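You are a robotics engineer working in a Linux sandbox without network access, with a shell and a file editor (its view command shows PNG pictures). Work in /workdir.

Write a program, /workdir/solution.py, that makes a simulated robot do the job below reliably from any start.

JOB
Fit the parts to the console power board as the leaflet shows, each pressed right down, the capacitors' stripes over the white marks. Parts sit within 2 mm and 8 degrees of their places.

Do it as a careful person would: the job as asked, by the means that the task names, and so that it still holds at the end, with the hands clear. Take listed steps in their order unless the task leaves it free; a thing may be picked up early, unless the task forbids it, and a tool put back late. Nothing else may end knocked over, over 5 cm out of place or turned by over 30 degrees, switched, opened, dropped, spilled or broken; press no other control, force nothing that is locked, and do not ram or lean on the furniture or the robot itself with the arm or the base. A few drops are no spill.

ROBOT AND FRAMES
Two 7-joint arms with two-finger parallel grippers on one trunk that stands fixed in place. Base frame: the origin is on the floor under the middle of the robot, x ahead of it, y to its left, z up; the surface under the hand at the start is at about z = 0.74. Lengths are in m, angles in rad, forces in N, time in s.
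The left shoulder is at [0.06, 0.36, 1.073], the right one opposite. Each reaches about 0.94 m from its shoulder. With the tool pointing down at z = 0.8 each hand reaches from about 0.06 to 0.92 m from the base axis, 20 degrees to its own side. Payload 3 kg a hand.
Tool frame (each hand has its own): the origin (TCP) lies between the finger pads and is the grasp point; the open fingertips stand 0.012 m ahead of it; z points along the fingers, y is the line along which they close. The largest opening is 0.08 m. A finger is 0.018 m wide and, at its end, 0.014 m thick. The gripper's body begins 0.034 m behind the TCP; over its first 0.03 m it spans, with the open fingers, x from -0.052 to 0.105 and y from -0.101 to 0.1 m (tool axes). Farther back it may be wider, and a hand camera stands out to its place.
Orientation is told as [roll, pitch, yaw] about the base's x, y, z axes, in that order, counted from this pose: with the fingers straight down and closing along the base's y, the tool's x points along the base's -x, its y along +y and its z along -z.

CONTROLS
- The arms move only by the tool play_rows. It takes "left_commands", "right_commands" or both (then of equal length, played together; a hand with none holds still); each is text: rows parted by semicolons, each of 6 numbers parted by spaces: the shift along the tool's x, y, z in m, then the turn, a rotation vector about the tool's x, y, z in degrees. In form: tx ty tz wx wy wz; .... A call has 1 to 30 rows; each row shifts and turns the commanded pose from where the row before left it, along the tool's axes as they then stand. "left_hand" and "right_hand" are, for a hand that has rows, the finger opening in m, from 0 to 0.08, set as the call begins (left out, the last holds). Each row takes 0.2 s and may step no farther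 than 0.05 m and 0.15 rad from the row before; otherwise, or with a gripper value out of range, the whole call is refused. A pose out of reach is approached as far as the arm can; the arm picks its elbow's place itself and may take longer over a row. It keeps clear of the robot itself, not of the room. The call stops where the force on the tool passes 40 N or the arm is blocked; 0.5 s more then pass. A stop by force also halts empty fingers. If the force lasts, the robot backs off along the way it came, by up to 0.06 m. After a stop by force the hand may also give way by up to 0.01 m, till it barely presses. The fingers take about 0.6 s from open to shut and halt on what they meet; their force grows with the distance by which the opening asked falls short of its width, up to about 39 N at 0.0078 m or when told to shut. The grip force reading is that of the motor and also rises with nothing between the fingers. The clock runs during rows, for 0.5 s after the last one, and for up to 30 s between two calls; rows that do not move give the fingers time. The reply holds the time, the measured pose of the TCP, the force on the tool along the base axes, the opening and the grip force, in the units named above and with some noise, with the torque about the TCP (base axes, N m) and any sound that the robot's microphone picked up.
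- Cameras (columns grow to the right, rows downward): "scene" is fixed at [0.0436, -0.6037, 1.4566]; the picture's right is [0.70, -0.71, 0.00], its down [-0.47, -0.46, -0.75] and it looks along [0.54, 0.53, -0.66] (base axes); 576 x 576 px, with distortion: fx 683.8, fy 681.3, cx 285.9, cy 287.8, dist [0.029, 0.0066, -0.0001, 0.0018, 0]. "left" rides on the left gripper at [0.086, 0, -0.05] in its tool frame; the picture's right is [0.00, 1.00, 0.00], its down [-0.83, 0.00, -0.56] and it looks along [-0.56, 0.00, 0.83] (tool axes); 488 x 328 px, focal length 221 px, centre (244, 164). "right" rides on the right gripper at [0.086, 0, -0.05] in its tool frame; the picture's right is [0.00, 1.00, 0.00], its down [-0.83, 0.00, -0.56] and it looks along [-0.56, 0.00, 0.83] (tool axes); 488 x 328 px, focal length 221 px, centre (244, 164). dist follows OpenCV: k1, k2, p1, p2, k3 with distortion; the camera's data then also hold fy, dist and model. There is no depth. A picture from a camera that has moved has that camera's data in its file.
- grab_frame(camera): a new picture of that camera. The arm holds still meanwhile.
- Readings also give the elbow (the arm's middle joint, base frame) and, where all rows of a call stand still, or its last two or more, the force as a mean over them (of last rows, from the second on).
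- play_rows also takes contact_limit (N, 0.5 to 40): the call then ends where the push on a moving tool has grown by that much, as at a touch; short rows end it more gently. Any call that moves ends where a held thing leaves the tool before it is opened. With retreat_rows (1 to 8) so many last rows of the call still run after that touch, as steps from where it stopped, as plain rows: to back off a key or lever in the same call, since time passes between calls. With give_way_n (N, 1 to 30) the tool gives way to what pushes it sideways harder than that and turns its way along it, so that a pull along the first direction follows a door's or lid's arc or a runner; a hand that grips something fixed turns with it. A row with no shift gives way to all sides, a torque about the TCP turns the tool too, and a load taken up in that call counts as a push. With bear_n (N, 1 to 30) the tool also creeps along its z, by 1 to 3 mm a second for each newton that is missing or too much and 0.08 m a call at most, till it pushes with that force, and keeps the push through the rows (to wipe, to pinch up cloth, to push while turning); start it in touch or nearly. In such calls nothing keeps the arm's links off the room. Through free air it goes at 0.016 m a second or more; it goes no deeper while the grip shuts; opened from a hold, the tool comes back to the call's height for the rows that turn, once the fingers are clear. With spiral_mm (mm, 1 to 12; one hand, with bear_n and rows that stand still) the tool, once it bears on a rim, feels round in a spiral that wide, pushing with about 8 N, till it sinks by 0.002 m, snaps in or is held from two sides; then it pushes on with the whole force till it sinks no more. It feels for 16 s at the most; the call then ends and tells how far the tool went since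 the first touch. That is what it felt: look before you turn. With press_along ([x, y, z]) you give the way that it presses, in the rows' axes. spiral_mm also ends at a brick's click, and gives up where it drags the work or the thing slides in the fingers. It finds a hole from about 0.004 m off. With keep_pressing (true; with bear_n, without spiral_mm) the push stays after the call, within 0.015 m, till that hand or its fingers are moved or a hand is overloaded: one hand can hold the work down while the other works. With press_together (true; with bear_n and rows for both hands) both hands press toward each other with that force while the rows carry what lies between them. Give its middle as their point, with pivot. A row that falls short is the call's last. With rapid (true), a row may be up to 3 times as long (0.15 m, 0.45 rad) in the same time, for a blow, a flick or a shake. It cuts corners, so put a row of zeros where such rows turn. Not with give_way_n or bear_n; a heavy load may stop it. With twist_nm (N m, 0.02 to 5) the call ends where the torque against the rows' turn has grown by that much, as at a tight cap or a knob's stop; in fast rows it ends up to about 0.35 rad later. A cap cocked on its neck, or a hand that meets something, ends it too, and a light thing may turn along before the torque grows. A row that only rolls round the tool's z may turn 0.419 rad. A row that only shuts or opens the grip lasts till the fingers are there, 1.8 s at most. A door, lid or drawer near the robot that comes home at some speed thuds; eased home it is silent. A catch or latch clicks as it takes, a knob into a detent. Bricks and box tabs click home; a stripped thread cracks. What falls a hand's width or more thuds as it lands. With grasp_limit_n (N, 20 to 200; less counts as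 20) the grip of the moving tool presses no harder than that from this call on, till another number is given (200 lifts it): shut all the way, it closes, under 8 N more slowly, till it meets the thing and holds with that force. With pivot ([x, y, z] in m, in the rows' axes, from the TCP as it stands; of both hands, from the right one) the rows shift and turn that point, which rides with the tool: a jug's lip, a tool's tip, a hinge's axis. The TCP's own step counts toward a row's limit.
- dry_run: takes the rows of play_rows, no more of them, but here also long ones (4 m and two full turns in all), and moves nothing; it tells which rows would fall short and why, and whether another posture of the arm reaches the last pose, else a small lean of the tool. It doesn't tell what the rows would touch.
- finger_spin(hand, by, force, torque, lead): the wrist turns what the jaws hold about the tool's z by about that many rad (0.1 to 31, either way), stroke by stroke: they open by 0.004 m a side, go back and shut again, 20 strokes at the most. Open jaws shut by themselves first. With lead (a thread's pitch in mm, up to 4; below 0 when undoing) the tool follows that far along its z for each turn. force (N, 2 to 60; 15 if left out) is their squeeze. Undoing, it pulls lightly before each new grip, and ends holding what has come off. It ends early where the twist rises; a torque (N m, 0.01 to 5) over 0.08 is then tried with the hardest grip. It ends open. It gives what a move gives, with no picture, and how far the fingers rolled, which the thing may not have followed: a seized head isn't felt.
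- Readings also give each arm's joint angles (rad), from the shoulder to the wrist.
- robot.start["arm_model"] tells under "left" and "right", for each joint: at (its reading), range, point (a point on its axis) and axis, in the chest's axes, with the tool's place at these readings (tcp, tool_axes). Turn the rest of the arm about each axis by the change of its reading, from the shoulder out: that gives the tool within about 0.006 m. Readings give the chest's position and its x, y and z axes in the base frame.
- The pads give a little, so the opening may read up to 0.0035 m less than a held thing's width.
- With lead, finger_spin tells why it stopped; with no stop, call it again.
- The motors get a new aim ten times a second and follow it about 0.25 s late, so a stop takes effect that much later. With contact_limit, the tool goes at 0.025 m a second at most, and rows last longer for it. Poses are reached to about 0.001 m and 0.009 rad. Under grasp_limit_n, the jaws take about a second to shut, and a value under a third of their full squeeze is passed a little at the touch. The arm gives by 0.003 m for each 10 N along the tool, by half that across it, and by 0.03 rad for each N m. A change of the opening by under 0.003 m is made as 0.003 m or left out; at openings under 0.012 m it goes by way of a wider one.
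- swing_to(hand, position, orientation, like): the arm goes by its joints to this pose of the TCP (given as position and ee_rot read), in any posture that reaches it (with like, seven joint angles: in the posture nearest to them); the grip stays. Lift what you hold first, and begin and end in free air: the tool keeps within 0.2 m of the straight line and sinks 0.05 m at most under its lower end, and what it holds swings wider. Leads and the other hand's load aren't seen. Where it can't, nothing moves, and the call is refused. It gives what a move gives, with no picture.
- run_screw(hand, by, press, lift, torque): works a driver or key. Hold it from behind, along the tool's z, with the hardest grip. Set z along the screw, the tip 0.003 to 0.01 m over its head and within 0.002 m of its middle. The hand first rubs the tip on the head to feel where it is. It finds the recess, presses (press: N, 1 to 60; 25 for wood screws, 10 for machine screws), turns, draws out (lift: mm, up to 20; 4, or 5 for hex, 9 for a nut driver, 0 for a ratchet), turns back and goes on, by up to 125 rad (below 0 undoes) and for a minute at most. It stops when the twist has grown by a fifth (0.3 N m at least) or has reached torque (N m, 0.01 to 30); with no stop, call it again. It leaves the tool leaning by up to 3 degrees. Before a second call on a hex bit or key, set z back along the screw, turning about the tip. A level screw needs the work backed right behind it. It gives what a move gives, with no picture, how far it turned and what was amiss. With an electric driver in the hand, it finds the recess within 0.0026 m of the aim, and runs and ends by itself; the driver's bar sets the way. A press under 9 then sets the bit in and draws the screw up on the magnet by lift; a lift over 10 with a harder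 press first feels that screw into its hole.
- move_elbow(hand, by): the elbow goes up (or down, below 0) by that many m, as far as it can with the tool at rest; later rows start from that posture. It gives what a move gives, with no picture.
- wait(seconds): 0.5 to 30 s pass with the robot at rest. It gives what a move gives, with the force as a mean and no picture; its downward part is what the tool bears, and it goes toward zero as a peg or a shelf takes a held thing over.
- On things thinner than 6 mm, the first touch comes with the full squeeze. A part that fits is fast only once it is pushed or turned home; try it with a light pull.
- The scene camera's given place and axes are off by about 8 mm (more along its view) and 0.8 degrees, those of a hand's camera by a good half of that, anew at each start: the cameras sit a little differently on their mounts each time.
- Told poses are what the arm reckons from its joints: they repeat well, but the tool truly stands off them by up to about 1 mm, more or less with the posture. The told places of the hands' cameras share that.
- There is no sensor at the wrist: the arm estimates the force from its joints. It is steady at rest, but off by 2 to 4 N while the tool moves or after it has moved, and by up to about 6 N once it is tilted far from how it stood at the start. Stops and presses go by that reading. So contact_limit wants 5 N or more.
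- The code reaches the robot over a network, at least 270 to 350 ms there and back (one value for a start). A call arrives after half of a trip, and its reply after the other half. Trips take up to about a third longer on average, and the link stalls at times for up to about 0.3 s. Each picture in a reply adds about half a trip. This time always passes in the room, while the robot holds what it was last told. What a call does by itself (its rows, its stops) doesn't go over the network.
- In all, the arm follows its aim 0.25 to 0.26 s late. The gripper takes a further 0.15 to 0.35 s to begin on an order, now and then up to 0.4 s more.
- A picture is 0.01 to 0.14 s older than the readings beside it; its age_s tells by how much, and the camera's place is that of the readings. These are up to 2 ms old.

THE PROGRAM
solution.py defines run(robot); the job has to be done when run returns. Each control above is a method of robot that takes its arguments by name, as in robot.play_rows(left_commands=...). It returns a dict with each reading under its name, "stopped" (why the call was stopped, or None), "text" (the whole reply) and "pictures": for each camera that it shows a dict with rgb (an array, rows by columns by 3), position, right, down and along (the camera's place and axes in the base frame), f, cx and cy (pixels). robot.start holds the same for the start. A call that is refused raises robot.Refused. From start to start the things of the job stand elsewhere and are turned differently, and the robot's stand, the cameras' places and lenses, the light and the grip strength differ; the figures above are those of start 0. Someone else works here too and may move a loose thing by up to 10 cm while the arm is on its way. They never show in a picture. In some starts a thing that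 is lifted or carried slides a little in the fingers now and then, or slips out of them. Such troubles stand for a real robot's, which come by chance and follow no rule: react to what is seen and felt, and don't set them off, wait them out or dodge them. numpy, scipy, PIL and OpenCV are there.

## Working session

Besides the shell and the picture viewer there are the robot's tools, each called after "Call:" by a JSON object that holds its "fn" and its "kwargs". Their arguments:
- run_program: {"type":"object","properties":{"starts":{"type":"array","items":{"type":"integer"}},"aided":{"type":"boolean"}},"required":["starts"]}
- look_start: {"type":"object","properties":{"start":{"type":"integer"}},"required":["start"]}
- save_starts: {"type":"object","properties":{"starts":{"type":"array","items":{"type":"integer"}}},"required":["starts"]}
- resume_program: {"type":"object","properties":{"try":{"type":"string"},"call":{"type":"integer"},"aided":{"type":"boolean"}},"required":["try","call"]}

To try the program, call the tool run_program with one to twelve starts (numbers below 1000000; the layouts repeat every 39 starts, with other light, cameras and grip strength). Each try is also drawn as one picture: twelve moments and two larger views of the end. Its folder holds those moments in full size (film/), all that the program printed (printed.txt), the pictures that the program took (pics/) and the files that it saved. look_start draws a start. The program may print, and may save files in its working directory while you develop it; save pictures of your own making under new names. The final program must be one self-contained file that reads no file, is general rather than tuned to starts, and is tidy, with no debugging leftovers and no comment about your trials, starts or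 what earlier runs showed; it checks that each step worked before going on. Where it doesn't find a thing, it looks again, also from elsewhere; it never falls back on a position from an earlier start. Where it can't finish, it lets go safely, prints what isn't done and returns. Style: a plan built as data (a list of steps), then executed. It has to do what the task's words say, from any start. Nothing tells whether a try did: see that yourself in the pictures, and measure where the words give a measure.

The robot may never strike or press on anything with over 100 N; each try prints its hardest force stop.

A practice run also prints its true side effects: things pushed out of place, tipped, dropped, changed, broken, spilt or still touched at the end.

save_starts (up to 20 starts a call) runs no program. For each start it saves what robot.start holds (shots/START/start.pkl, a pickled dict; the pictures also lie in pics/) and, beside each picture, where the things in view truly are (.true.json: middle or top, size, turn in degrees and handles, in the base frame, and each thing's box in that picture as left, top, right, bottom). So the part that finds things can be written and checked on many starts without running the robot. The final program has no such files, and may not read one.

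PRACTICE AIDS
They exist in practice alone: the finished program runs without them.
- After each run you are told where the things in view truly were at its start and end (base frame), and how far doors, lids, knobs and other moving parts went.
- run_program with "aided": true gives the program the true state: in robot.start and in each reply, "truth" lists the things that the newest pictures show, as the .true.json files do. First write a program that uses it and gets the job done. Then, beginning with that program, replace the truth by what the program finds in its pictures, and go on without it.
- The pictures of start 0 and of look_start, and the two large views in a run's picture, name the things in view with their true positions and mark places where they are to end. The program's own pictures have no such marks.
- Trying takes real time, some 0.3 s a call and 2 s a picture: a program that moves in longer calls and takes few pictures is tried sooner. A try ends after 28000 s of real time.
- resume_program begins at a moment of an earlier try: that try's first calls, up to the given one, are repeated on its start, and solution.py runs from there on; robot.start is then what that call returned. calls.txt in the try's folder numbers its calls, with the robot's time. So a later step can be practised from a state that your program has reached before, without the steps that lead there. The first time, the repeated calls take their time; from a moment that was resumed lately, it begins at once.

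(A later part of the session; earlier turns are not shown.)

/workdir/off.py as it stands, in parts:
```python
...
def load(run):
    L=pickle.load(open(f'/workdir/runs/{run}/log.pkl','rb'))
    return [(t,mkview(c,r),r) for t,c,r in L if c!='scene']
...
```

Call:
{"fn": "run_program", "kwargs": {"starts": [266,275,276,277,278,279,280,281,282,283,284,285], "aided": false}}

```text
start 266: the program ran to its end; ended at 1821 s after 897 calls; force stops 0; side effects: none; picture: runs/052_start266/film.png
truly, at the start (base frame, m): mains connector middle [0.399, 0.029, 0.757], turned -23.0 degrees; disc varistor middle [0.465, 0.23, 0.763], turned -90.0 degrees; film capacitor middle [0.61, -0.292, 0.753], turned -155.0 degrees; copper choke middle [0.417, 0.108, 0.758], turned 166.0 degrees; bridge rectifier middle [0.465, -0.15, 0.763], turned 90.0 degrees; large capacitor middle [0.55, 0.202, 0.759], turned -87.0 degrees; large capacitor middle [0.487, -0.176, 0.759], turned 178.0 degrees; transistor heat sink middle [0.46, 0.331, 0.756], turned -70.0 degrees; transformer middle [0.41, -0.106, 0.765], turned 67.0 degrees; small capacitor middle [0.605, 0.23, 0.766], turned 90.0 degrees; small capacitor middle [0.582, -0.154, 0.757], turned 180.0 degrees; small capacitor middle [0.457, 0.114, 0.756], turned -107.0 degrees; output connector middle [0.507, -0.249, 0.755], turned 50.0 degrees; leaflet middle [0.78, 0.01, 0.873], turned -90.0 degrees; console power board middle [0.565, 0.01, 0.757], turned -90.0 degrees; green job tray middle [0.525, 0.01, 0.767], turned -90.0 degrees
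truly, at the end (base frame, m): mains connector middle [0.53, 0.105, 0.771], turned -90.0 degrees; disc varistor middle [0.568, 0.099, 0.773], turned -90.0 degrees; film capacitor middle [0.604, 0.097, 0.772], turned -90.0 degrees; copper choke middle [0.602, 0.053, 0.775], turned -90.0 degrees; bridge rectifier middle [0.566, 0.053, 0.772], turned -90.0 degrees; large capacitor middle [0.53, 0.063, 0.781], turned -90.0 degrees; large capacitor middle [0.531, 0.025, 0.781], turned -90.0 degrees; transistor heat sink middle [0.609, -0.003, 0.779], turned -90.0 degrees; transformer middle [0.56, -0.017, 0.777], turned -90.0 degrees; small capacitor middle [0.533, -0.059, 0.775], turned -90.0 degrees; small capacitor middle [0.6, -0.059, 0.775], turned -90.0 degrees; small capacitor middle [0.567, -0.059, 0.775], turned -90.0 degrees; output connector middle [0.567, -0.091, 0.77], turned -90.0 degrees; white parts box inner wall middle [0.472, -0.699, 0.741], turned to 0.0 degrees (shut 90.0, open 0.0); white parts box wall top middle [0.472, -0.725, 0.741], turned to -0.0 degrees (shut 90.0, open 0.0); white parts box front wall middle [0.472, -0.751, 0.741], turned to -0.0 degrees (shut 90.0, open 0.0)
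truly, parts that move: white parts box inner wall turns from 90 (shut) to 0 (open) degrees: 0 at the start, 0 to 0 on the way, 0 at the end; white parts box right front ear turns from 90 (shut) to 0 (open) degrees: -0 at the start, -0 to -0 on the way, -0 at the end; white parts box wall top turns from 90 (shut) to 0 (open) degrees: -0 at the start, -0 to -0 on the way, -0 at the end; white parts box left front ear turns from 90 (shut) to 0 (open) degrees: -0 at the start, -0 to -0 on the way, -0 at the end; white parts box front wall turns from 90 (shut) to 0 (open) degrees: -0 at the start, -0 to -0 on the way, -0 at the end

start 275: the program ran to its end; ended at 2013 s after 879 calls; force stops 0; side effects: none; picture: runs/052_start275/film.png
truly, at the start (base frame, m): mains connector middle [0.408, -0.075, 0.757], turned 119.0 degrees; disc varistor middle [0.465, 0.13, 0.763], turned -90.0 degrees; film capacitor middle [0.605, -0.31, 0.763], turned 0.0 degrees; copper choke middle [0.55, 0.261, 0.75], turned -86.0 degrees; bridge rectifier middle [0.465, -0.25, 0.763], turned 90.0 degrees; large capacitor middle [0.491, 0.218, 0.759], turned 21.0 degrees; large capacitor middle [0.444, -0.325, 0.759], turned 15.0 degrees; transistor heat sink middle [0.414, 0.135, 0.756], turned 66.0 degrees; transformer middle [0.416, -0.179, 0.765], turned 109.0 degrees; small capacitor middle [0.625, 0.151, 0.756], turned 52.0 degrees; small capacitor middle [0.642, -0.267, 0.756], turned -14.0 degrees; small capacitor middle [0.354, 0.104, 0.748], turned 177.0 degrees; output connector middle [0.423, -0.235, 0.755], turned 100.0 degrees; leaflet middle [0.78, -0.09, 0.873], turned -90.0 degrees; console power board middle [0.565, -0.09, 0.757],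 turned -90.0 degrees; green job tray middle [0.525, -0.09, 0.767], turned -90.0 degrees
truly, at the end (base frame, m): mains connector middle [0.532, 0.007, 0.771], turned -90.0 degrees; disc varistor middle [0.57, 0.0, 0.772], turned -90.0 degrees; film capacitor middle [0.605, -0.001, 0.772], turned -90.0 degrees; copper choke middle [0.603, -0.046, 0.775], turned -90.0 degrees; bridge rectifier middle [0.567, -0.045, 0.772], turned -90.0 degrees; large capacitor middle [0.531, -0.035, 0.781], turned -90.0 degrees; large capacitor middle [0.532, -0.073, 0.781], turned -90.0 degrees; transistor heat sink middle [0.61, -0.102, 0.779], turned -90.0 degrees; transformer middle [0.561, -0.116, 0.776], turned -90.0 degrees; small capacitor middle [0.601, -0.158, 0.775], turned -90.0 degrees; small capacitor middle [0.534, -0.157, 0.775], turned -90.0 degrees; small capacitor middle [0.567, -0.158, 0.775], turned -90.0 degrees; output connector middle [0.567, -0.19, 0.77], turned -90.0 degrees; white parts box inner wall middle [0.472, -0.799, 0.741], turned to 0.0 degrees (shut 90.0, open 0.0); console power board middle [0.565, -0.09, 0.757], turned -90.0 degrees
truly, parts that move: white parts box inner wall turns from 90 (shut) to 0 (open) degrees: 0 at the start, 0 to 0 on the way, 0 at the end

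start 276: the program ran to its end; ended at 2023 s after 951 calls; force stops 0; side effects: none; picture: runs/052_start276/film.png
truly, at the start (base frame, m): mains connector middle [0.508, 0.228, 0.757], turned 56.0 degrees; disc varistor middle [0.415, 0.13, 0.763], turned -90.0 degrees; film capacitor middle [0.622, -0.342, 0.753], turned 162.0 degrees; copper choke middle [0.443, 0.073, 0.758], turned -172.0 degrees; bridge rectifier middle [0.415, -0.25, 0.763], turned 90.0 degrees; large capacitor middle [0.449, 0.119, 0.759], turned -2.0 degrees; large capacitor middle [0.475, -0.387, 0.759], turned -70.0 degrees; transistor heat sink middle [0.374, 0.186, 0.756], turned -126.0 degrees; transformer middle [0.363, -0.177, 0.765], turned 107.0 degrees; small capacitor middle [0.584, 0.123, 0.756], turned -12.0 degrees; small capacitor middle [0.58, -0.294, 0.756], turned 27.0 degrees; small capacitor middle [0.417, 0.019, 0.756], turned -100.0 degrees; output connector middle [0.529, -0.365, 0.755], turned 108.0 degrees; leaflet middle [0.73, -0.09, 0.873], turned -90.0 degrees; console power board middle [0.515, -0.09, 0.757], turned -90.0 degrees; green job tray middle [0.475, -0.09, 0.767], turned -90.0 degrees
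truly, at the end (base frame, m): mains connector middle [0.481, 0.005, 0.771], turned -90.0 degrees; disc varistor middle [0.519, -0.001, 0.772], turned -90.0 degrees; film capacitor middle [0.555, -0.002, 0.772], turned -90.0 degrees; copper choke middle [0.553, -0.046, 0.775], turned -90.0 degrees; bridge rectifier middle [0.517, -0.046, 0.772], turned -90.0 degrees; large capacitor middle [0.482, -0.074, 0.781], turned -90.0 degrees; large capacitor middle [0.481, -0.037, 0.781], turned -90.0 degrees; transistor heat sink middle [0.56, -0.102, 0.779], turned -90.0 degrees; transformer middle [0.511, -0.116, 0.777], turned -90.0 degrees; small capacitor middle [0.483, -0.158, 0.775], turned -90.0 degrees; small capacitor middle [0.552, -0.158, 0.775], turned -90.0 degrees; small capacitor middle [0.518, -0.158, 0.775], turned -90.0 degrees; output connector middle [0.518, -0.19, 0.77], turned -90.0 degrees; console power board middle [0.515, -0.09, 0.757], turned -90.0 degrees; white parts box inner wall middle [0.422, -0.8, 0.741], turned to 0.0 degrees (shut 90.0, open 0.0)
truly, parts that move: white parts box inner wall turns from 90 (shut) to 0 (open) degrees: 0 at the start, 0 to 0 on the way, 0 at the end; white parts box wall top turns from 90 (shut) to 0 (open) degrees: -0 at the start, -0 to -0 on the way, -0 at the end; white parts box front wall turns from 90 (shut) to 0 (open) degrees: -0 at the start, -0 to -0 on the way, -0 at the end; white parts box left front ear turns from 90 (shut) to 0 (open) degrees: -0 at the start, -0 to -0 on the way, -0 at the end

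start 277: the program ran to its end; ended at 1503 s after 769 calls; force stops 0; side effects: none; picture: runs/052_start277/film.png
truly, at the start (base frame, m): mains connector middle [0.375, 0.189, 0.757], turned 109.0 degrees; disc varistor middle [0.365, 0.13, 0.763], turned -90.0 degrees; film capacitor middle [0.538, -0.296, 0.753], turned 161.0 degrees; copper choke middle [0.302, 0.121, 0.758], turned -66.0 degrees; bridge rectifier middle [0.365, -0.25, 0.763], turned 90.0 degrees; large capacitor middle [0.445, 0.176, 0.759], turned 77.0 degrees; large capacitor middle [0.408, -0.326, 0.759], turned -177.0 degrees; transistor heat sink middle [0.346, -0.011, 0.756], turned -169.0 degrees; transformer middle [0.473, -0.392, 0.765], turned -163.0 degrees; small capacitor middle [0.537, 0.219, 0.756], turned -76.0 degrees; small capacitor middle [0.482, -0.241, 0.756], turned 8.0 degrees; small capacitor middle [0.325, 0.06, 0.756], turned -1.0 degrees; output connector middle [0.351, -0.057, 0.755], turned 131.0 degrees; console power board middle [0.465, -0.09, 0.757], turned -90.0 degrees; green job tray middle [0.425, -0.09, 0.767], turned -90.0 degrees; leaflet middle [0.683, -0.037, 0.873], turned -90.0 degrees
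truly, at the end (base frame, m): mains connector middle [0.431, 0.006, 0.77], turned -90.0 degrees; disc varistor middle [0.469, 0.0, 0.772], turned -90.0 degrees; film capacitor middle [0.505, -0.002, 0.772], turned -90.0 degrees; copper choke middle [0.503, -0.046, 0.775], turned -90.0 degrees; bridge rectifier middle [0.467, -0.046, 0.772], turned -90.0 degrees; large capacitor middle [0.431, -0.036, 0.781], turned -90.0 degrees; large capacitor middle [0.431, -0.074, 0.781], turned -90.0 degrees; transistor heat sink middle [0.509, -0.102, 0.778], turned -90.0 degrees; transformer middle [0.461, -0.116, 0.777], turned -90.0 degrees; small capacitor middle [0.467, -0.158, 0.775], turned -90.0 degrees; small capacitor middle [0.433, -0.158, 0.775], turned -90.0 degrees; small capacitor middle [0.501, -0.158, 0.775], turned -90.0 degrees; output connector middle [0.467, -0.19, 0.77], turned -90.0 degrees; console power board middle [0.465, -0.09, 0.757], turned -90.0 degrees
truly, parts that move: white parts box inner wall turns from 90 (shut) to 0 (open) degrees: 0 at the start, 0 to 0 on the way, 0 at the end; door lever turns from 0 (shut) to 40 (open) degrees: -0 at the start, -0 to -0 on the way, -0 at the end

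start 278: the program ran to its end; ended at 1370 s after 702 calls; force stops 0; side effects: none; picture: runs/052_start278/film.png
truly, at the start (base frame, m): mains connector middle [0.276, 0.241, 0.757], turned 163.0 degrees; disc varistor middle [0.365, 0.23, 0.763], turned -90.0 degrees; film capacitor middle [0.543, -0.227, 0.753], turned 88.0 degrees; copper choke middle [0.537, 0.298, 0.758], turned -98.0 degrees; bridge rectifier middle [0.365, -0.15, 0.763], turned 90.0 degrees; large capacitor middle [0.426, 0.296, 0.759], turned -91.0 degrees; large capacitor middle [0.386, -0.307, 0.759], turned 131.0 degrees; transistor heat sink middle [0.314, 0.164, 0.756], turned 102.0 degrees; transformer middle [0.326, -0.174, 0.765], turned 166.0 degrees; small capacitor middle [0.556, 0.212, 0.756], turned -62.0 degrees; small capacitor middle [0.512, -0.181, 0.756], turned -151.0 degrees; small capacitor middle [0.325, 0.118, 0.756], turned -95.0 degrees; output connector middle [0.523, -0.297, 0.755], turned -81.0 degrees; leaflet middle [0.682, 0.019, 0.873], turned -89.0 degrees; console power board middle [0.465, 0.01, 0.757], turned -90.0 degrees; green job tray middle [0.425, 0.01, 0.767], turned -90.0 degrees
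truly, at the end (base frame, m): mains connector middle [0.431, 0.106, 0.771], turned -90.0 degrees; disc varistor middle [0.469, 0.1, 0.772], turned -90.0 degrees; film capacitor middle [0.505, 0.098, 0.772], turned -90.0 degrees; copper choke middle [0.503, 0.054, 0.775], turned -90.0 degrees; bridge rectifier middle [0.467, 0.054, 0.772], turned -90.0 degrees; large capacitor middle [0.431, 0.064, 0.781], turned -90.0 degrees; large capacitor middle [0.431, 0.026, 0.781], turned -90.0 degrees; transistor heat sink middle [0.51, -0.002, 0.779], turned -90.0 degrees; transformer middle [0.461, -0.016, 0.777], turned -90.0 degrees; small capacitor middle [0.467, -0.058, 0.775], turned -90.0 degrees; small capacitor middle [0.433, -0.058, 0.775], turned -90.0 degrees; small capacitor middle [0.501, -0.058, 0.775], turned -90.0 degrees; output connector middle [0.467, -0.09, 0.77], turned -90.0 degrees; white parts box inner wall middle [0.372, -0.7, 0.741], turned to 0.0 degrees (shut 90.0, open 0.0); white parts box left front ear middle [0.481, -0.749, 0.741], turned to -0.0 degrees (shut 90.0, open 0.0); white parts box wall top middle [0.372, -0.725, 0.741], turned to -0.0 degrees (shut 90.0, open 0.0)
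truly, parts that move: white parts box inner wall turns from 90 (shut) to 0 (open) degrees: 0 at the start, 0 to 0 on the way, 0 at the end; white parts box left front ear turns from 90 (shut) to 0 (open) degrees: -0 at the start, -0 to -0 on the way, -0 at the end; white parts box wall top turns from 90 (shut) to 0 (open) degrees: -0 at the start, -0 to -0 on the way, -0 at the end

start 279: the program ran to its end; ended at 1221 s after 624 calls; force stops 0; side effects: none; picture: runs/052_start279/film.png
truly, at the start (base frame, m): mains connector middle [0.593, 0.309, 0.757], turned 64.0 degrees; disc varistor middle [0.565, 0.23, 0.763], turned -90.0 degrees; film capacitor middle [0.749, -0.188, 0.753], turned -83.0 degrees; copper choke middle [0.483, 0.275, 0.758], turned 6.0 degrees; bridge rectifier middle [0.565, -0.15, 0.763], turned 90.0 degrees; large capacitor middle [0.635, 0.23, 0.771], turned -90.0 degrees; large capacitor middle [0.642, -0.298, 0.759], turned -132.0 degrees; transistor heat sink middle [0.714, 0.337, 0.756], turned -112.0 degrees; transformer middle [0.513, 0.112, 0.765], turned 165.0 degrees; small capacitor middle [0.705, 0.23, 0.766], turned 90.0 degrees; small capacitor middle [0.705, -0.15, 0.766], turned -90.0 degrees; small capacitor middle [0.458, 0.114, 0.748], turned 170.0 degrees; output connector middle [0.52, -0.182, 0.755], turned -120.0 degrees; green job tray middle [0.625, 0.01, 0.767], turned -90.0 degrees; console power board middle [0.665, 0.01, 0.757], turned -90.0 degrees; leaflet middle [0.88, 0.01, 0.873], turned -90.0 degrees
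truly, at the end (base frame, m): mains connector middle [0.631, 0.105, 0.771], turned -90.0 degrees; disc varistor middle [0.669, 0.1, 0.772], turned -90.0 degrees; film capacitor middle [0.705, 0.097, 0.772], turned -90.0 degrees; copper choke middle [0.703, 0.053, 0.775], turned -90.0 degrees; bridge rectifier middle [0.667, 0.053, 0.772], turned -90.0 degrees; large capacitor middle [0.63, 0.063, 0.781], turned -90.0 degrees; large capacitor middle [0.631, 0.025, 0.781], turned -90.0 degrees; transistor heat sink middle [0.709, -0.003, 0.779], turned -90.0 degrees; transformer middle [0.661, -0.017, 0.777], turned -90.0 degrees; small capacitor middle [0.701, -0.059, 0.775], turned -90.0 degrees; small capacitor middle [0.667, -0.059, 0.775], turned -90.0 degrees; small capacitor middle [0.633, -0.059, 0.775], turned -90.0 degrees; output connector middle [0.667, -0.091, 0.769], turned -90.0 degrees; white parts box inner wall middle [0.572, -0.699, 0.741], turned to 0.0 degrees (shut 90.0, open 0.0); white parts box wall top middle [0.572, -0.725, 0.741], turned to -0.0 degrees (shut 90.0, open 0.0); white parts box right front ear middle [0.463, -0.748, 0.741], turned to -0.0 degrees (shut 90.0, open 0.0)
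truly, parts that move: white parts box inner wall turns from 90 (shut) to 0 (open) degrees: 0 at the start, 0 to 0 on the way, 0 at the end; white parts box wall top turns from 90 (shut) to 0 (open) degrees: -0 at the start, -0 to -0 on the way, -0 at the end; white parts box front wall turns from 90 (shut) to 0 (open) degrees: -0 at the start, -0 to -0 on the way, -0 at the end; white parts box right front ear turns from 90 (shut) to 0 (open) degrees: -0 at the start, -0 to -0 on the way, -0 at the end

start 280: the program ran to its end; ended at 2126 s after 938 calls; force stops 0; side effects: none; picture: runs/052_start280/film.png
truly, at the start (base frame, m): mains connector middle [0.554, 0.012, 0.757], turned 7.0 degrees; disc varistor middle [0.565, 0.23, 0.763], turned -90.0 degrees; film capacitor middle [0.788, -0.221, 0.75], turned -165.0 degrees; copper choke middle [0.484, 0.252, 0.758], turned 63.0 degrees; bridge rectifier middle [0.565, -0.15, 0.763], turned 90.0 degrees; large capacitor middle [0.644, 0.181, 0.772], turned 22.0 degrees; large capacitor middle [0.692, -0.268, 0.759], turned 129.0 degrees; transistor heat sink middle [0.469, -0.11, 0.755], turned -111.0 degrees; transformer middle [0.507, 0.099, 0.765], turned 41.0 degrees; small capacitor middle [0.748, 0.29, 0.756], turned 136.0 degrees; small capacitor middle [0.755, -0.177, 0.756], turned -45.0 degrees; small capacitor middle [0.523, 0.158, 0.756], turned -64.0 degrees; output connector middle [0.537, -0.239, 0.755], turned -93.0 degrees; green job tray middle [0.625, 0.01, 0.767], turned -90.0 degrees; console power board middle [0.665, 0.01, 0.757], turned -90.0 degrees
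truly, at the end (base frame, m): mains connector middle [0.631, 0.107, 0.77], turned -90.0 degrees; disc varistor middle [0.669, 0.101, 0.772], turned -90.0 degrees; film capacitor middle [0.705, 0.099, 0.772], turned -90.0 degrees; copper choke middle [0.703, 0.055, 0.775], turned -90.0 degrees; bridge rectifier middle [0.667, 0.055, 0.772], turned -90.0 degrees; large capacitor middle [0.631, 0.065, 0.781], turned -90.0 degrees; large capacitor middle [0.631, 0.027, 0.781], turned -90.0 degrees; transistor heat sink middle [0.709, -0.001, 0.779], turned -90.0 degrees; transformer middle [0.661, -0.015, 0.777], turned -90.0 degrees; small capacitor middle [0.633, -0.057, 0.775], turned -90.0 degrees; small capacitor middle [0.667, -0.057, 0.775], turned -90.0 degrees; small capacitor middle [0.701, -0.057, 0.775], turned -90.0 degrees; output connector middle [0.666, -0.089, 0.769], turned -90.0 degrees; white parts box inner wall middle [0.572, -0.699, 0.741], turned to 0.0 degrees (shut 90.0, open 0.0); white parts box wall top middle [0.572, -0.725, 0.741], turned to -0.0 degrees (shut 90.0, open 0.0); white parts box right front ear middle [0.463, -0.748, 0.741], turned to -0.0 degrees (shut 90.0, open 0.0)
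truly, parts that move: white parts box inner wall turns from 90 (shut) to 0 (open) degrees: 0 at the start, 0 to 0 on the way, 0 at the end; white parts box wall top turns from 90 (shut) to 0 (open) degrees: -0 at the start, -0 to -0 on the way, -0 at the end; white parts box right front ear turns from 90 (shut) to 0 (open) degrees: -0 at the start, -0 to -0 on the way, -0 at the end; white parts box front wall turns from 90 (shut) to 0 (open) degrees: -0 at the start, -0 to -0 on the way, -0 at the end

start 281: the program ran to its end; ended at 1451 s after 725 calls; force stops 0; side effects: none; picture: runs/052_start281/film.png
truly, at the start (base frame, m): mains connector middle [0.445, 0.318, 0.749], turned -80.0 degrees; disc varistor middle [0.365, 0.18, 0.763], turned -90.0 degrees; film capacitor middle [0.516, -0.326, 0.753], turned -106.0 degrees; copper choke middle [0.355, -0.076, 0.758], turned 65.0 degrees; bridge rectifier middle [0.365, -0.2, 0.763], turned 90.0 degrees; large capacitor middle [0.464, 0.154, 0.759], turned 142.0 degrees; large capacitor middle [0.442, -0.294, 0.759], turned -79.0 degrees; transistor heat sink middle [0.409, 0.274, 0.756], turned -8.0 degrees; transformer middle [0.331, -0.32, 0.765], turned -14.0 degrees; small capacitor middle [0.536, 0.208, 0.756], turned -99.0 degrees; small capacitor middle [0.53, -0.194, 0.756], turned -153.0 degrees; small capacitor middle [0.316, 0.069, 0.756], turned -81.0 degrees; output connector middle [0.54, -0.241, 0.755], turned -173.0 degrees; leaflet middle [0.68, -0.04, 0.873], turned -90.0 degrees; console power board middle [0.465, -0.04, 0.757], turned -90.0 degrees; green job tray middle [0.425, -0.04, 0.767], turned -90.0 degrees
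truly, at the end (base frame, m): mains connector middle [0.43, 0.055, 0.771], turned -90.0 degrees; disc varistor middle [0.468, 0.049, 0.772], turned -90.0 degrees; film capacitor middle [0.504, 0.047, 0.772], turned -90.0 degrees; copper choke middle [0.502, 0.003, 0.775], turned -90.0 degrees; bridge rectifier middle [0.466, 0.003, 0.772], turned -90.0 degrees; large capacitor middle [0.43, -0.025, 0.781], turned -90.0 degrees; large capacitor middle [0.43, 0.013, 0.781], turned -90.0 degrees; transistor heat sink middle [0.508, -0.053, 0.779], turned -90.0 degrees; transformer middle [0.46, -0.067, 0.777], turned -90.0 degrees; small capacitor middle [0.5, -0.109, 0.775], turned -90.0 degrees; small capacitor middle [0.432, -0.109, 0.775], turned -90.0 degrees; small capacitor middle [0.466, -0.109, 0.775], turned -90.0 degrees; output connector middle [0.466, -0.141, 0.77], turned -90.0 degrees; white parts box inner wall middle [0.372, -0.75, 0.741], turned to 0.0 degrees (shut 90.0, open 0.0); white parts box left front ear middle [0.481, -0.799, 0.741], turned to -0.0 degrees (shut 90.0, open 0.0)
truly, parts that move: white parts box inner wall turns from 90 (shut) to 0 (open) degrees: 0 at the start, 0 to 0 on the way, 0 at the end; white parts box left front ear turns from 90 (shut) to 0 (open) degrees: -0 at the start, -0 to -0 on the way, -0 at the end

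start 282: the program ran to its end; ended at 1399 s after 721 calls; force stops 0; side effects: none; picture: runs/052_start282/film.png
truly, at the start (base frame, m): mains connector middle [0.536, 0.362, 0.749], turned -177.0 degrees; disc varistor middle [0.365, 0.23, 0.763], turned -90.0 degrees; film capacitor middle [0.535, -0.223, 0.756], turned 25.0 degrees; copper choke middle [0.328, 0.247, 0.758], turned -127.0 degrees; bridge rectifier middle [0.365, -0.15, 0.763], turned 90.0 degrees; large capacitor middle [0.402, 0.227, 0.759], turned -29.0 degrees; large capacitor middle [0.435, -0.21, 0.771], turned 0.0 degrees; transistor heat sink middle [0.295, 0.032, 0.756], turned 159.0 degrees; transformer middle [0.341, -0.057, 0.765], turned -109.0 degrees; small capacitor middle [0.497, 0.33, 0.756], turned 159.0 degrees; small capacitor middle [0.551, -0.151, 0.756], turned 82.0 degrees; small capacitor middle [0.38, 0.198, 0.756], turned -105.0 degrees; output connector middle [0.282, 0.104, 0.755], turned 84.0 degrees; leaflet middle [0.684, 0.02, 0.873], turned -90.0 degrees; console power board middle [0.465, 0.01, 0.757], turned -90.0 degrees; green job tray middle [0.425, 0.01, 0.767], turned -90.0 degrees
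truly, at the end (base frame, m): mains connector middle [0.43, 0.105, 0.771], turned -90.0 degrees; disc varistor middle [0.468, 0.1, 0.772], turned -90.0 degrees; film capacitor middle [0.504, 0.098, 0.772], turned -90.0 degrees; copper choke middle [0.503, 0.054, 0.775], turned -90.0 degrees; bridge rectifier middle [0.467, 0.053, 0.772], turned -90.0 degrees; large capacitor middle [0.431, 0.026, 0.781], turned -90.0 degrees; large capacitor middle [0.431, 0.063, 0.78], turned -90.0 degrees; transistor heat sink middle [0.509, -0.002, 0.779], turned -90.0 degrees; transformer middle [0.461, -0.017, 0.777], turned -90.0 degrees; small capacitor middle [0.467, -0.059, 0.775], turned -90.0 degrees; small capacitor middle [0.501, -0.058, 0.775], turned -90.0 degrees; small capacitor middle [0.434, -0.059, 0.776], turned -90.0 degrees; output connector middle [0.467, -0.091, 0.769], turned -90.0 degrees; white parts box inner wall middle [0.372, -0.7, 0.741], turned to 0.0 degrees (shut 90.0, open 0.0); white parts box left front ear middle [0.481, -0.748, 0.741], turned to -0.0 degrees (shut 90.0, open 0.0); white parts box wall top middle [0.372, -0.725, 0.741], turned to -0.0 degrees (shut 90.0, open 0.0)
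truly, parts that move: white parts box inner wall turns from 90 (shut) to 0 (open) degrees: 0 at the start, 0 to 0 on the way, 0 at the end; white parts box left front ear turns from 90 (shut) to 0 (open) degrees: -0 at the start, -0 to -0 on the way, -0 at the end; white parts box wall top turns from 90 (shut) to 0 (open) degrees: -0 at the start, -0 to -0 on the way, -0 at the end

start 283: the program ran to its end; ended at 1537 s after 763 calls; force stops 0; side effects: none; picture: runs/052_start283/film.png
truly, at the start (base frame, m): mains connector middle [0.597, 0.288, 0.757], turned 87.0 degrees; disc varistor middle [0.565, 0.23, 0.763], turned -90.0 degrees; film capacitor middle [0.738, -0.293, 0.753], turned 48.0 degrees; copper choke middle [0.498, 0.145, 0.758], turned -175.0 degrees; bridge rectifier middle [0.565, -0.15, 0.763], turned 90.0 degrees; large capacitor middle [0.682, 0.212, 0.759], turned 20.0 degrees; large capacitor middle [0.605, -0.253, 0.759], turned 0.0 degrees; transistor heat sink middle [0.492, -0.035, 0.756], turned 26.0 degrees; transformer middle [0.495, -0.19, 0.765], turned -25.0 degrees; small capacitor middle [0.739, 0.195, 0.756], turned 28.0 degrees; small capacitor middle [0.745, -0.22, 0.756], turned -35.0 degrees; small capacitor middle [0.546, 0.108, 0.756], turned 9.0 degrees; output connector middle [0.567, -0.308, 0.755], turned -101.0 degrees; green job tray middle [0.625, 0.01, 0.767], turned -90.0 degrees; console power board middle [0.665, 0.01, 0.757], turned -90.0 degrees; leaflet middle [0.88, 0.01, 0.873], turned -90.0 degrees
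truly, at the end (base frame, m): mains connector middle [0.631, 0.105, 0.77], turned -90.0 degrees; disc varistor middle [0.669, 0.098, 0.773], turned 90.0 degrees; film capacitor middle [0.705, 0.097, 0.772], turned -90.0 degrees; copper choke middle [0.703, 0.053, 0.775], turned -90.0 degrees; bridge rectifier middle [0.667, 0.053, 0.772], turned -90.0 degrees; large capacitor middle [0.631, 0.025, 0.781], turned -90.0 degrees; large capacitor middle [0.631, 0.063, 0.781], turned -90.0 degrees; transistor heat sink middle [0.709, -0.003, 0.779], turned -90.0 degrees; transformer middle [0.661, -0.017, 0.776], turned -90.0 degrees; small capacitor middle [0.633, -0.059, 0.775], turned -90.0 degrees; small capacitor middle [0.701, -0.059, 0.775], turned -90.0 degrees; small capacitor middle [0.667, -0.059, 0.775], turned -90.0 degrees; output connector middle [0.667, -0.091, 0.77], turned -90.0 degrees; white parts box inner wall middle [0.572, -0.7, 0.741], turned to 0.0 degrees (shut 90.0, open 0.0); white parts box wall top middle [0.572, -0.725, 0.741], turned to -0.0 degrees (shut 90.0, open 0.0); white parts box right front ear middle [0.463, -0.749, 0.741], turned to -0.0 degrees (shut 90.0, open 0.0)
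truly, parts that move: white parts box inner wall turns from 90 (shut) to 0 (open) degrees: 0 at the start, 0 to 0 on the way, 0 at the end; white parts box wall top turns from 90 (shut) to 0 (open) degrees: -0 at the start, -0 to -0 on the way, -0 at the end; white parts box right front ear turns from 90 (shut) to 0 (open) degrees: -0 at the start, -0 to -0 on the way, -0 at the end

start 284: the program ran to its end; ended at 1566 s after 792 calls; force stops 0; side effects: none; picture: runs/052_start284/film.png
truly, at the start (base frame, m): mains connector middle [0.649, 0.153, 0.757], turned -52.0 degrees; disc varistor middle [0.465, 0.23, 0.763], turned -90.0 degrees; film capacitor middle [0.627, -0.237, 0.753], turned 106.0 degrees; copper choke middle [0.482, 0.333, 0.758], turned 8.0 degrees; bridge rectifier middle [0.465, -0.15, 0.763], turned 90.0 degrees; large capacitor middle [0.503, 0.236, 0.759], turned -93.0 degrees; large capacitor middle [0.54, -0.282, 0.759], turned -65.0 degrees; transistor heat sink middle [0.46, 0.084, 0.756], turned 153.0 degrees; transformer middle [0.45, -0.048, 0.765], turned -107.0 degrees; small capacitor middle [0.628, 0.258, 0.756], turned 86.0 degrees; small capacitor middle [0.584, -0.162, 0.756], turned 33.0 degrees; small capacitor middle [0.425, 0.159, 0.756], turned -13.0 degrees; output connector middle [0.439, 0.006, 0.755], turned -120.0 degrees; leaflet middle [0.78, 0.01, 0.873], turned -90.0 degrees; console power board middle [0.565, 0.01, 0.757], turned -90.0 degrees; green job tray middle [0.525, 0.01, 0.767], turned -90.0 degrees
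truly, at the end (base frame, m): mains connector middle [0.53, 0.105, 0.77], turned -90.0 degrees; disc varistor middle [0.568, 0.099, 0.773], turned -90.0 degrees; film capacitor middle [0.604, 0.097, 0.772], turned -90.0 degrees; copper choke middle [0.602, 0.053, 0.775], turned -90.0 degrees; bridge rectifier middle [0.566, 0.053, 0.772], turned -90.0 degrees; large capacitor middle [0.531, 0.025, 0.781], turned -90.0 degrees; large capacitor middle [0.53, 0.063, 0.781], turned -90.0 degrees; transistor heat sink middle [0.608, -0.003, 0.779], turned -90.0 degrees; transformer middle [0.56, -0.017, 0.777], turned -90.0 degrees; small capacitor middle [0.6, -0.059, 0.775], turned -90.0 degrees; small capacitor middle [0.532, -0.059, 0.775], turned -90.0 degrees; small capacitor middle [0.566, -0.059, 0.775], turned -90.0 degrees; output connector middle [0.566, -0.091, 0.77], turned -90.0 degrees; white parts box inner wall middle [0.472, -0.699, 0.741], turned to 0.0 degrees (shut 90.0, open 0.0); white parts box wall top middle [0.472, -0.725, 0.741], turned to -0.0 degrees (shut 90.0, open 0.0); white parts box front wall middle [0.472, -0.751, 0.741], turned to -0.0 degrees (shut 90.0, open 0.0)
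truly, parts that move: white parts box inner wall turns from 90 (shut) to 0 (open) degrees: 0 at the start, 0 to 0 on the way, 0 at the end; white parts box wall top turns from 90 (shut) to 0 (open) degrees: -0 at the start, -0 to -0 on the way, -0 at the end; white parts box front wall turns from 90 (shut) to 0 (open) degrees: -0 at the start, -0 to -0 on the way, -0 at the end

start 285: the program ran to its end; ended at 1639 s after 780 calls; force stops 0; side effects: none; picture: runs/052_start285/film.png
truly, at the start (base frame, m): mains connector middle [0.614, 0.274, 0.757], turned -63.0 degrees; disc varistor middle [0.515, 0.18, 0.763], turned -90.0 degrees; film capacitor middle [0.724, -0.28, 0.753], turned -118.0 degrees; copper choke middle [0.664, 0.33, 0.75], turned -162.0 degrees; bridge rectifier middle [0.515, -0.2, 0.763], turned 90.0 degrees; large capacitor middle [0.532, 0.153, 0.759], turned -164.0 degrees; large capacitor middle [0.609, -0.306, 0.759], turned 84.0 degrees; transistor heat sink middle [0.556, 0.269, 0.756], turned -120.0 degrees; transformer middle [0.517, -0.341, 0.765], turned 34.0 degrees; small capacitor middle [0.659, 0.214, 0.756], turned -97.0 degrees; small capacitor middle [0.669, -0.238, 0.756], turned 69.0 degrees; small capacitor middle [0.453, 0.134, 0.756], turned 82.0 degrees; output connector middle [0.568, -0.319, 0.755], turned -137.0 degrees; console power board middle [0.615, -0.04, 0.757], turned -90.0 degrees; green job tray middle [0.575, -0.04, 0.767], turned -90.0 degrees; leaflet middle [0.83, -0.04, 0.873], turned -90.0 degrees
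truly, at the end (base frame, m): mains connector middle [0.579, 0.055, 0.77], turned -89.0 degrees; disc varistor middle [0.617, 0.049, 0.773], turned -89.0 degrees; film capacitor middle [0.653, 0.048, 0.772], turned -89.0 degrees; copper choke middle [0.651, 0.004, 0.775], turned -89.0 degrees; bridge rectifier middle [0.615, 0.003, 0.772], turned -89.0 degrees; large capacitor middle [0.58, -0.025, 0.781], turned -89.0 degrees; large capacitor middle [0.579, 0.013, 0.781], turned -89.0 degrees; transistor heat sink middle [0.658, -0.052, 0.779], turned -89.0 degrees; transformer middle [0.61, -0.067, 0.777], turned -89.0 degrees; small capacitor middle [0.583, -0.109, 0.775], turned -89.0 degrees; small capacitor middle [0.65, -0.108, 0.775], turned -89.0 degrees; small capacitor middle [0.616, -0.108, 0.775], turned -89.0 degrees; output connector middle [0.617, -0.14, 0.77], turned -89.0 degrees; white parts box inner wall middle [0.522, -0.75, 0.741], turned to 0.0 degrees (shut 90.0, open 0.0); white parts box wall top middle [0.522, -0.775, 0.741], turned to -0.0 degrees (shut 90.0, open 0.0); white parts box front wall middle [0.522, -0.801, 0.741], turned to -0.0 degrees (shut 90.0, open 0.0)
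truly, parts that move: white parts box inner wall turns from 90 (shut) to 0 (open) degrees: 0 at the start, 0 to 0 on the way, 0 at the end; white parts box wall top turns from 90 (shut) to 0 (open) degrees: -0 at the start, -0 to -0 on the way, -0 at the end; white parts box front wall turns from 90 (shut) to 0 (open) degrees: -0 at the start, -0 to -0 on the way, -0 at the end
```

```bash
cd /workdir; md5sum solution.py /tmp/final_v3.py; for d in runs/052_*; do echo "$d: $(cat $d/printed.txt | tr '\n' ' ')"; done; python3 - <<'EOF'
import cv2,glob,numpy as np
ims=[]
for d in sorted(glob.glob('/workdir/runs/052_*')):
    fs=sorted((f for f in glob.glob(d+'/pics/*.png') if 'scene' not in f),key=lambda f:int(f.split('/')[-1].split('_')[0]))
    im=cv2.imread(fs[-1]); cv2.putText(im,d[-3:]+' n=%d'%len(fs),(4,16),0,0.6,(255,0,255),2); ims.append(im)
cv2.imwrite('v/a.png',np.vstack([np.hstack(ims[i:i+4]) for i in range(0,12,4)]))
EOF
```

```text
bb63bf2c67b657ed5a9cf4a62166dde4  solution.py
bb63bf2c67b657ed5a9cf4a62166dde4  /tmp/final_v3.py
runs/052_start266: 
runs/052_start275: 
runs/052_start276: 
runs/052_start277: 
runs/052_start278: 
runs/052_start279: 
runs/052_start280: 
runs/052_start281: 
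runs/052_start282: 
runs/052_start283: 
runs/052_start284: 
runs/052_start285: 
```

View /workdir/v/a.png

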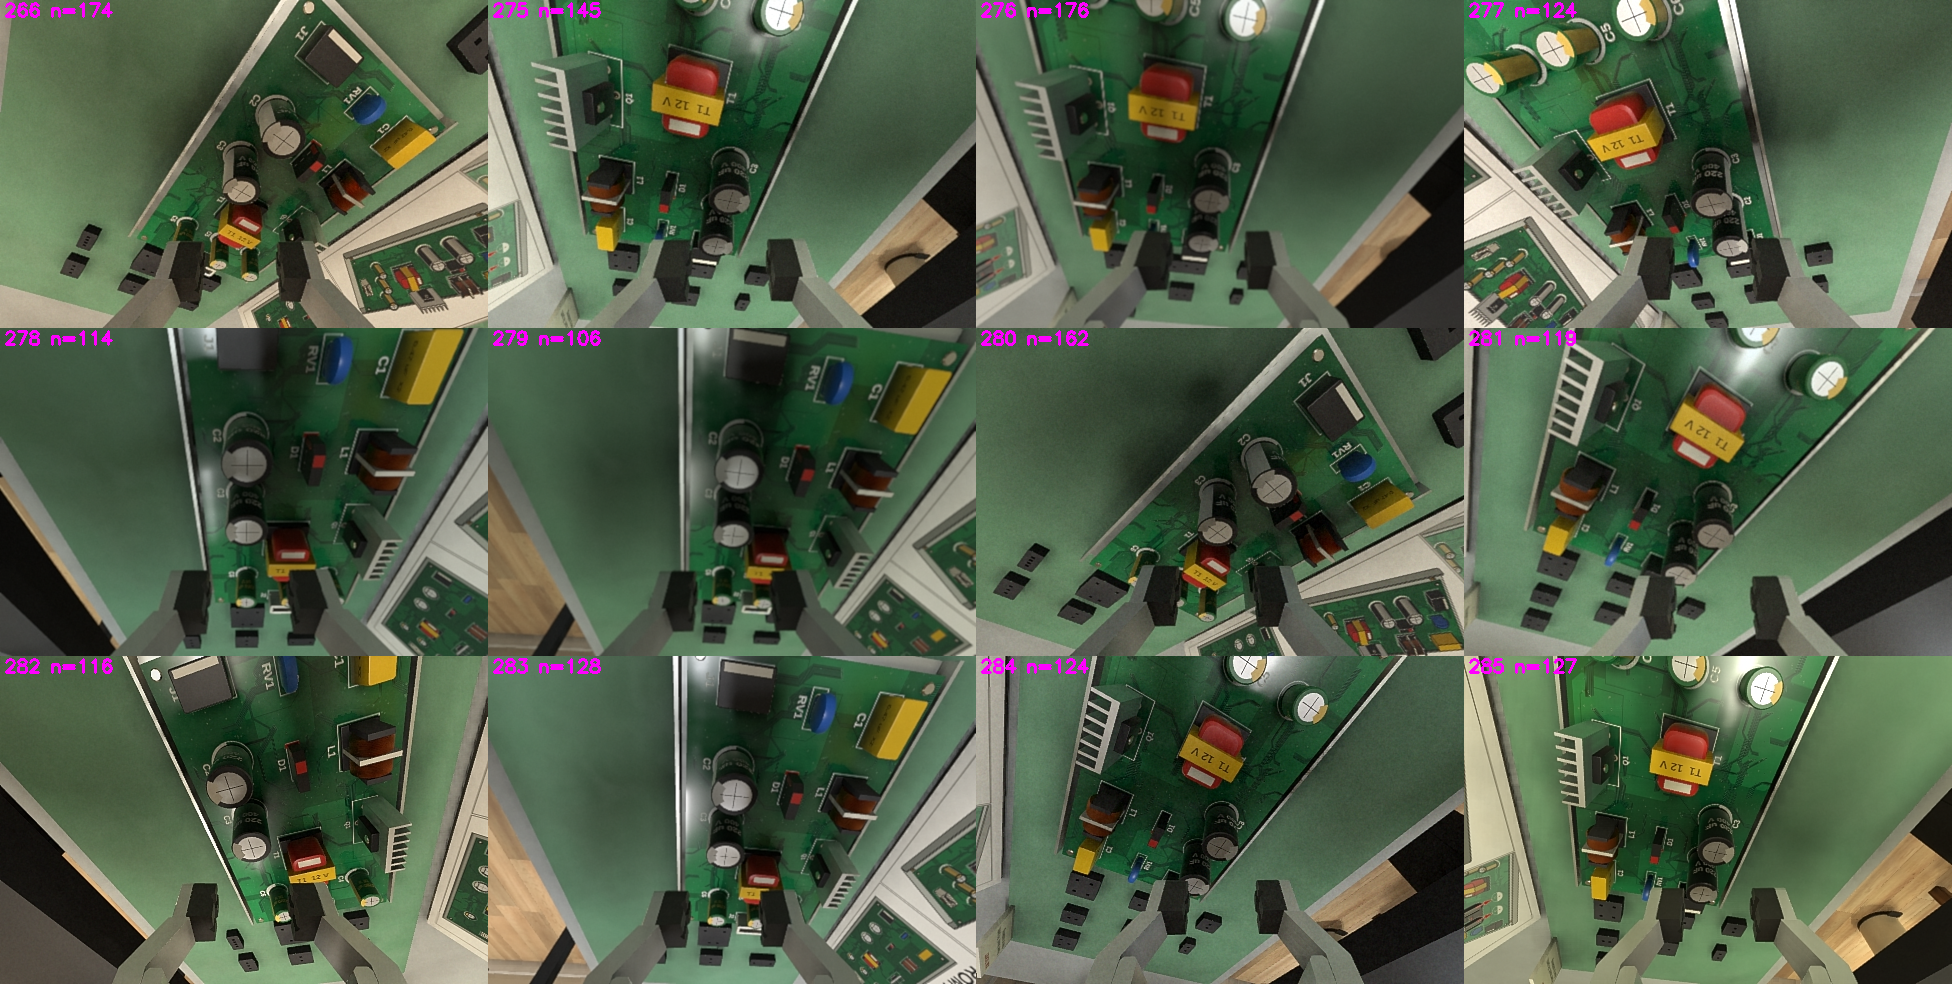

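View /workdir/runs/052_start280/film.png

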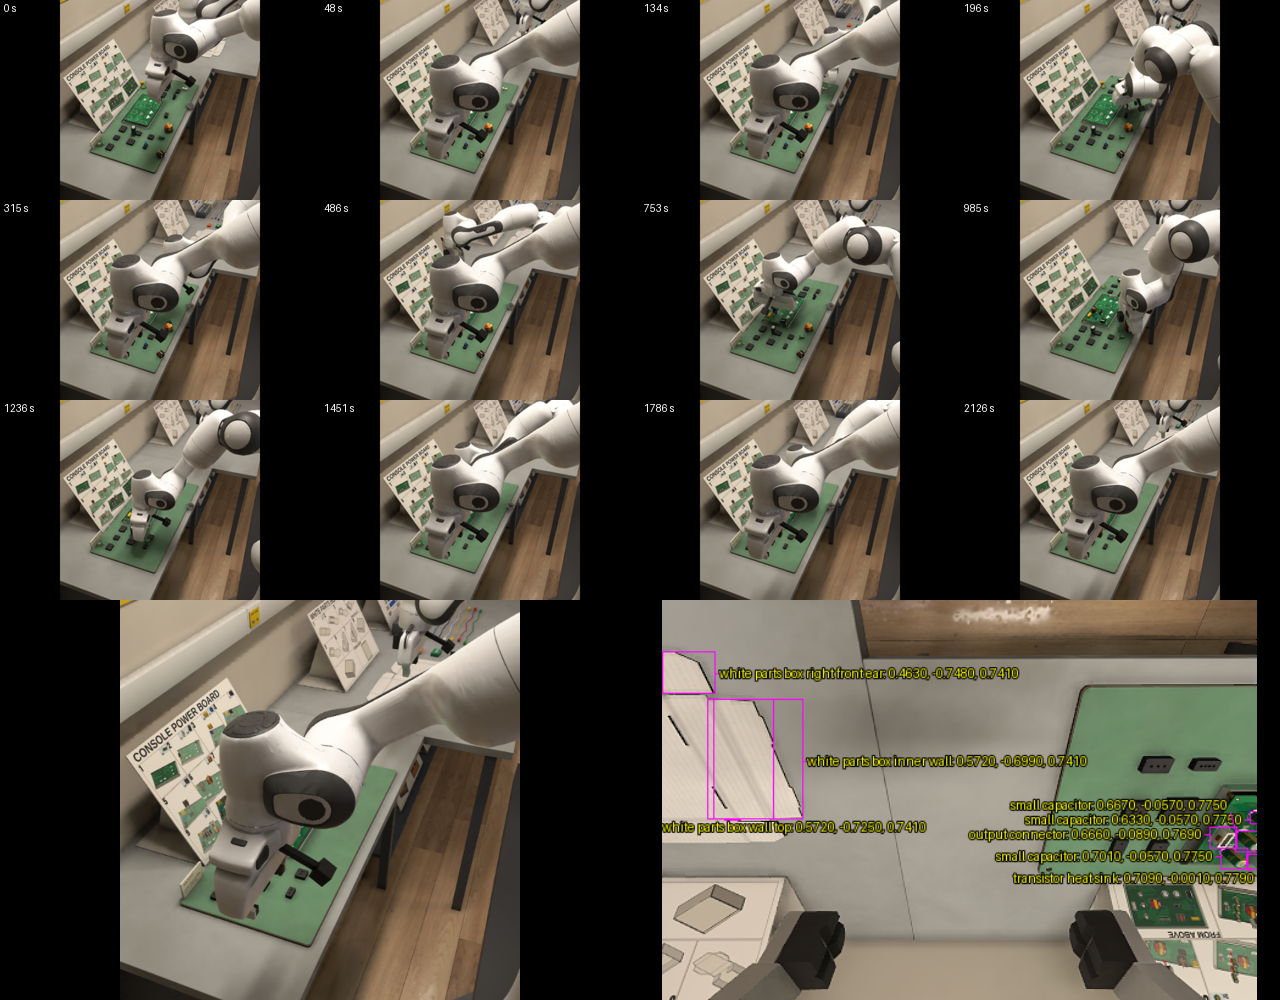

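```bash
cd /workdir && cat > t117.py <<'EOF'
import cv2,glob,json,os,numpy as np
rows=[]
for d in sorted(glob.glob('/workdir/runs/052_*')):
    fs=sorted((f for f in glob.glob(d+'/pics/*.png') if 'scene' not in f),key=lambda f:int(os.path.basename(f).split('_')[0]))
    fs=[f for f in fs if int(os.path.basename(f).split('_')[0])>0][21:]
    P=[json.load(open(f[:-4]+'.json')) for f in fs]
    def far(p):
        a=np.array(p['along']); 
        return a[2]<-0.6 and (p['position'][2]-0.748)/-a[2]>0.205 and abs(p['right'][2])<0.05
    def hit(p):
        a=np.array(p['along']); return np.array(p['position'])+a*(p['position'][2]-0.748)/-a[2]
    i=1; ev=[]
    while i<len(fs)-2:
        if all(far(p) for p in P[i:i+3]) and max(np.linalg.norm(hit(P[i])-hit(p)) for p in P[i:i+3])<0.13:
            ev.append(int(os.path.basename(fs[i]).split('_')[0]))
            ims=[]
            for f in fs[i-3:i+3]:
                im=cv2.resize(cv2.imread(f),(320,215)); cv2.putText(im,d[-3:]+' '+os.path.basename(f)[:-4],(4,16),0,0.5,(255,0,255),2); ims.append(im)
            rows.append(np.hstack(ims)); i+=3
        else: i+=1
    print(d[-3:],ev)
for n,k in zip('ab',(0,7)):
    if rows[k:k+7]: cv2.imwrite(f'v/{n}.png',np.vstack(rows[k:k+7]))
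print(len(rows))
EOF
python3 t117.py
```

```text
266 [318, 376, 567, 577, 741]
275 [473, 805]
276 [575, 615, 672, 695, 749]
277 [635]
278 []
279 []
280 [192, 578, 643]
281 []
282 []
283 []
284 []
285 [497]
17
```

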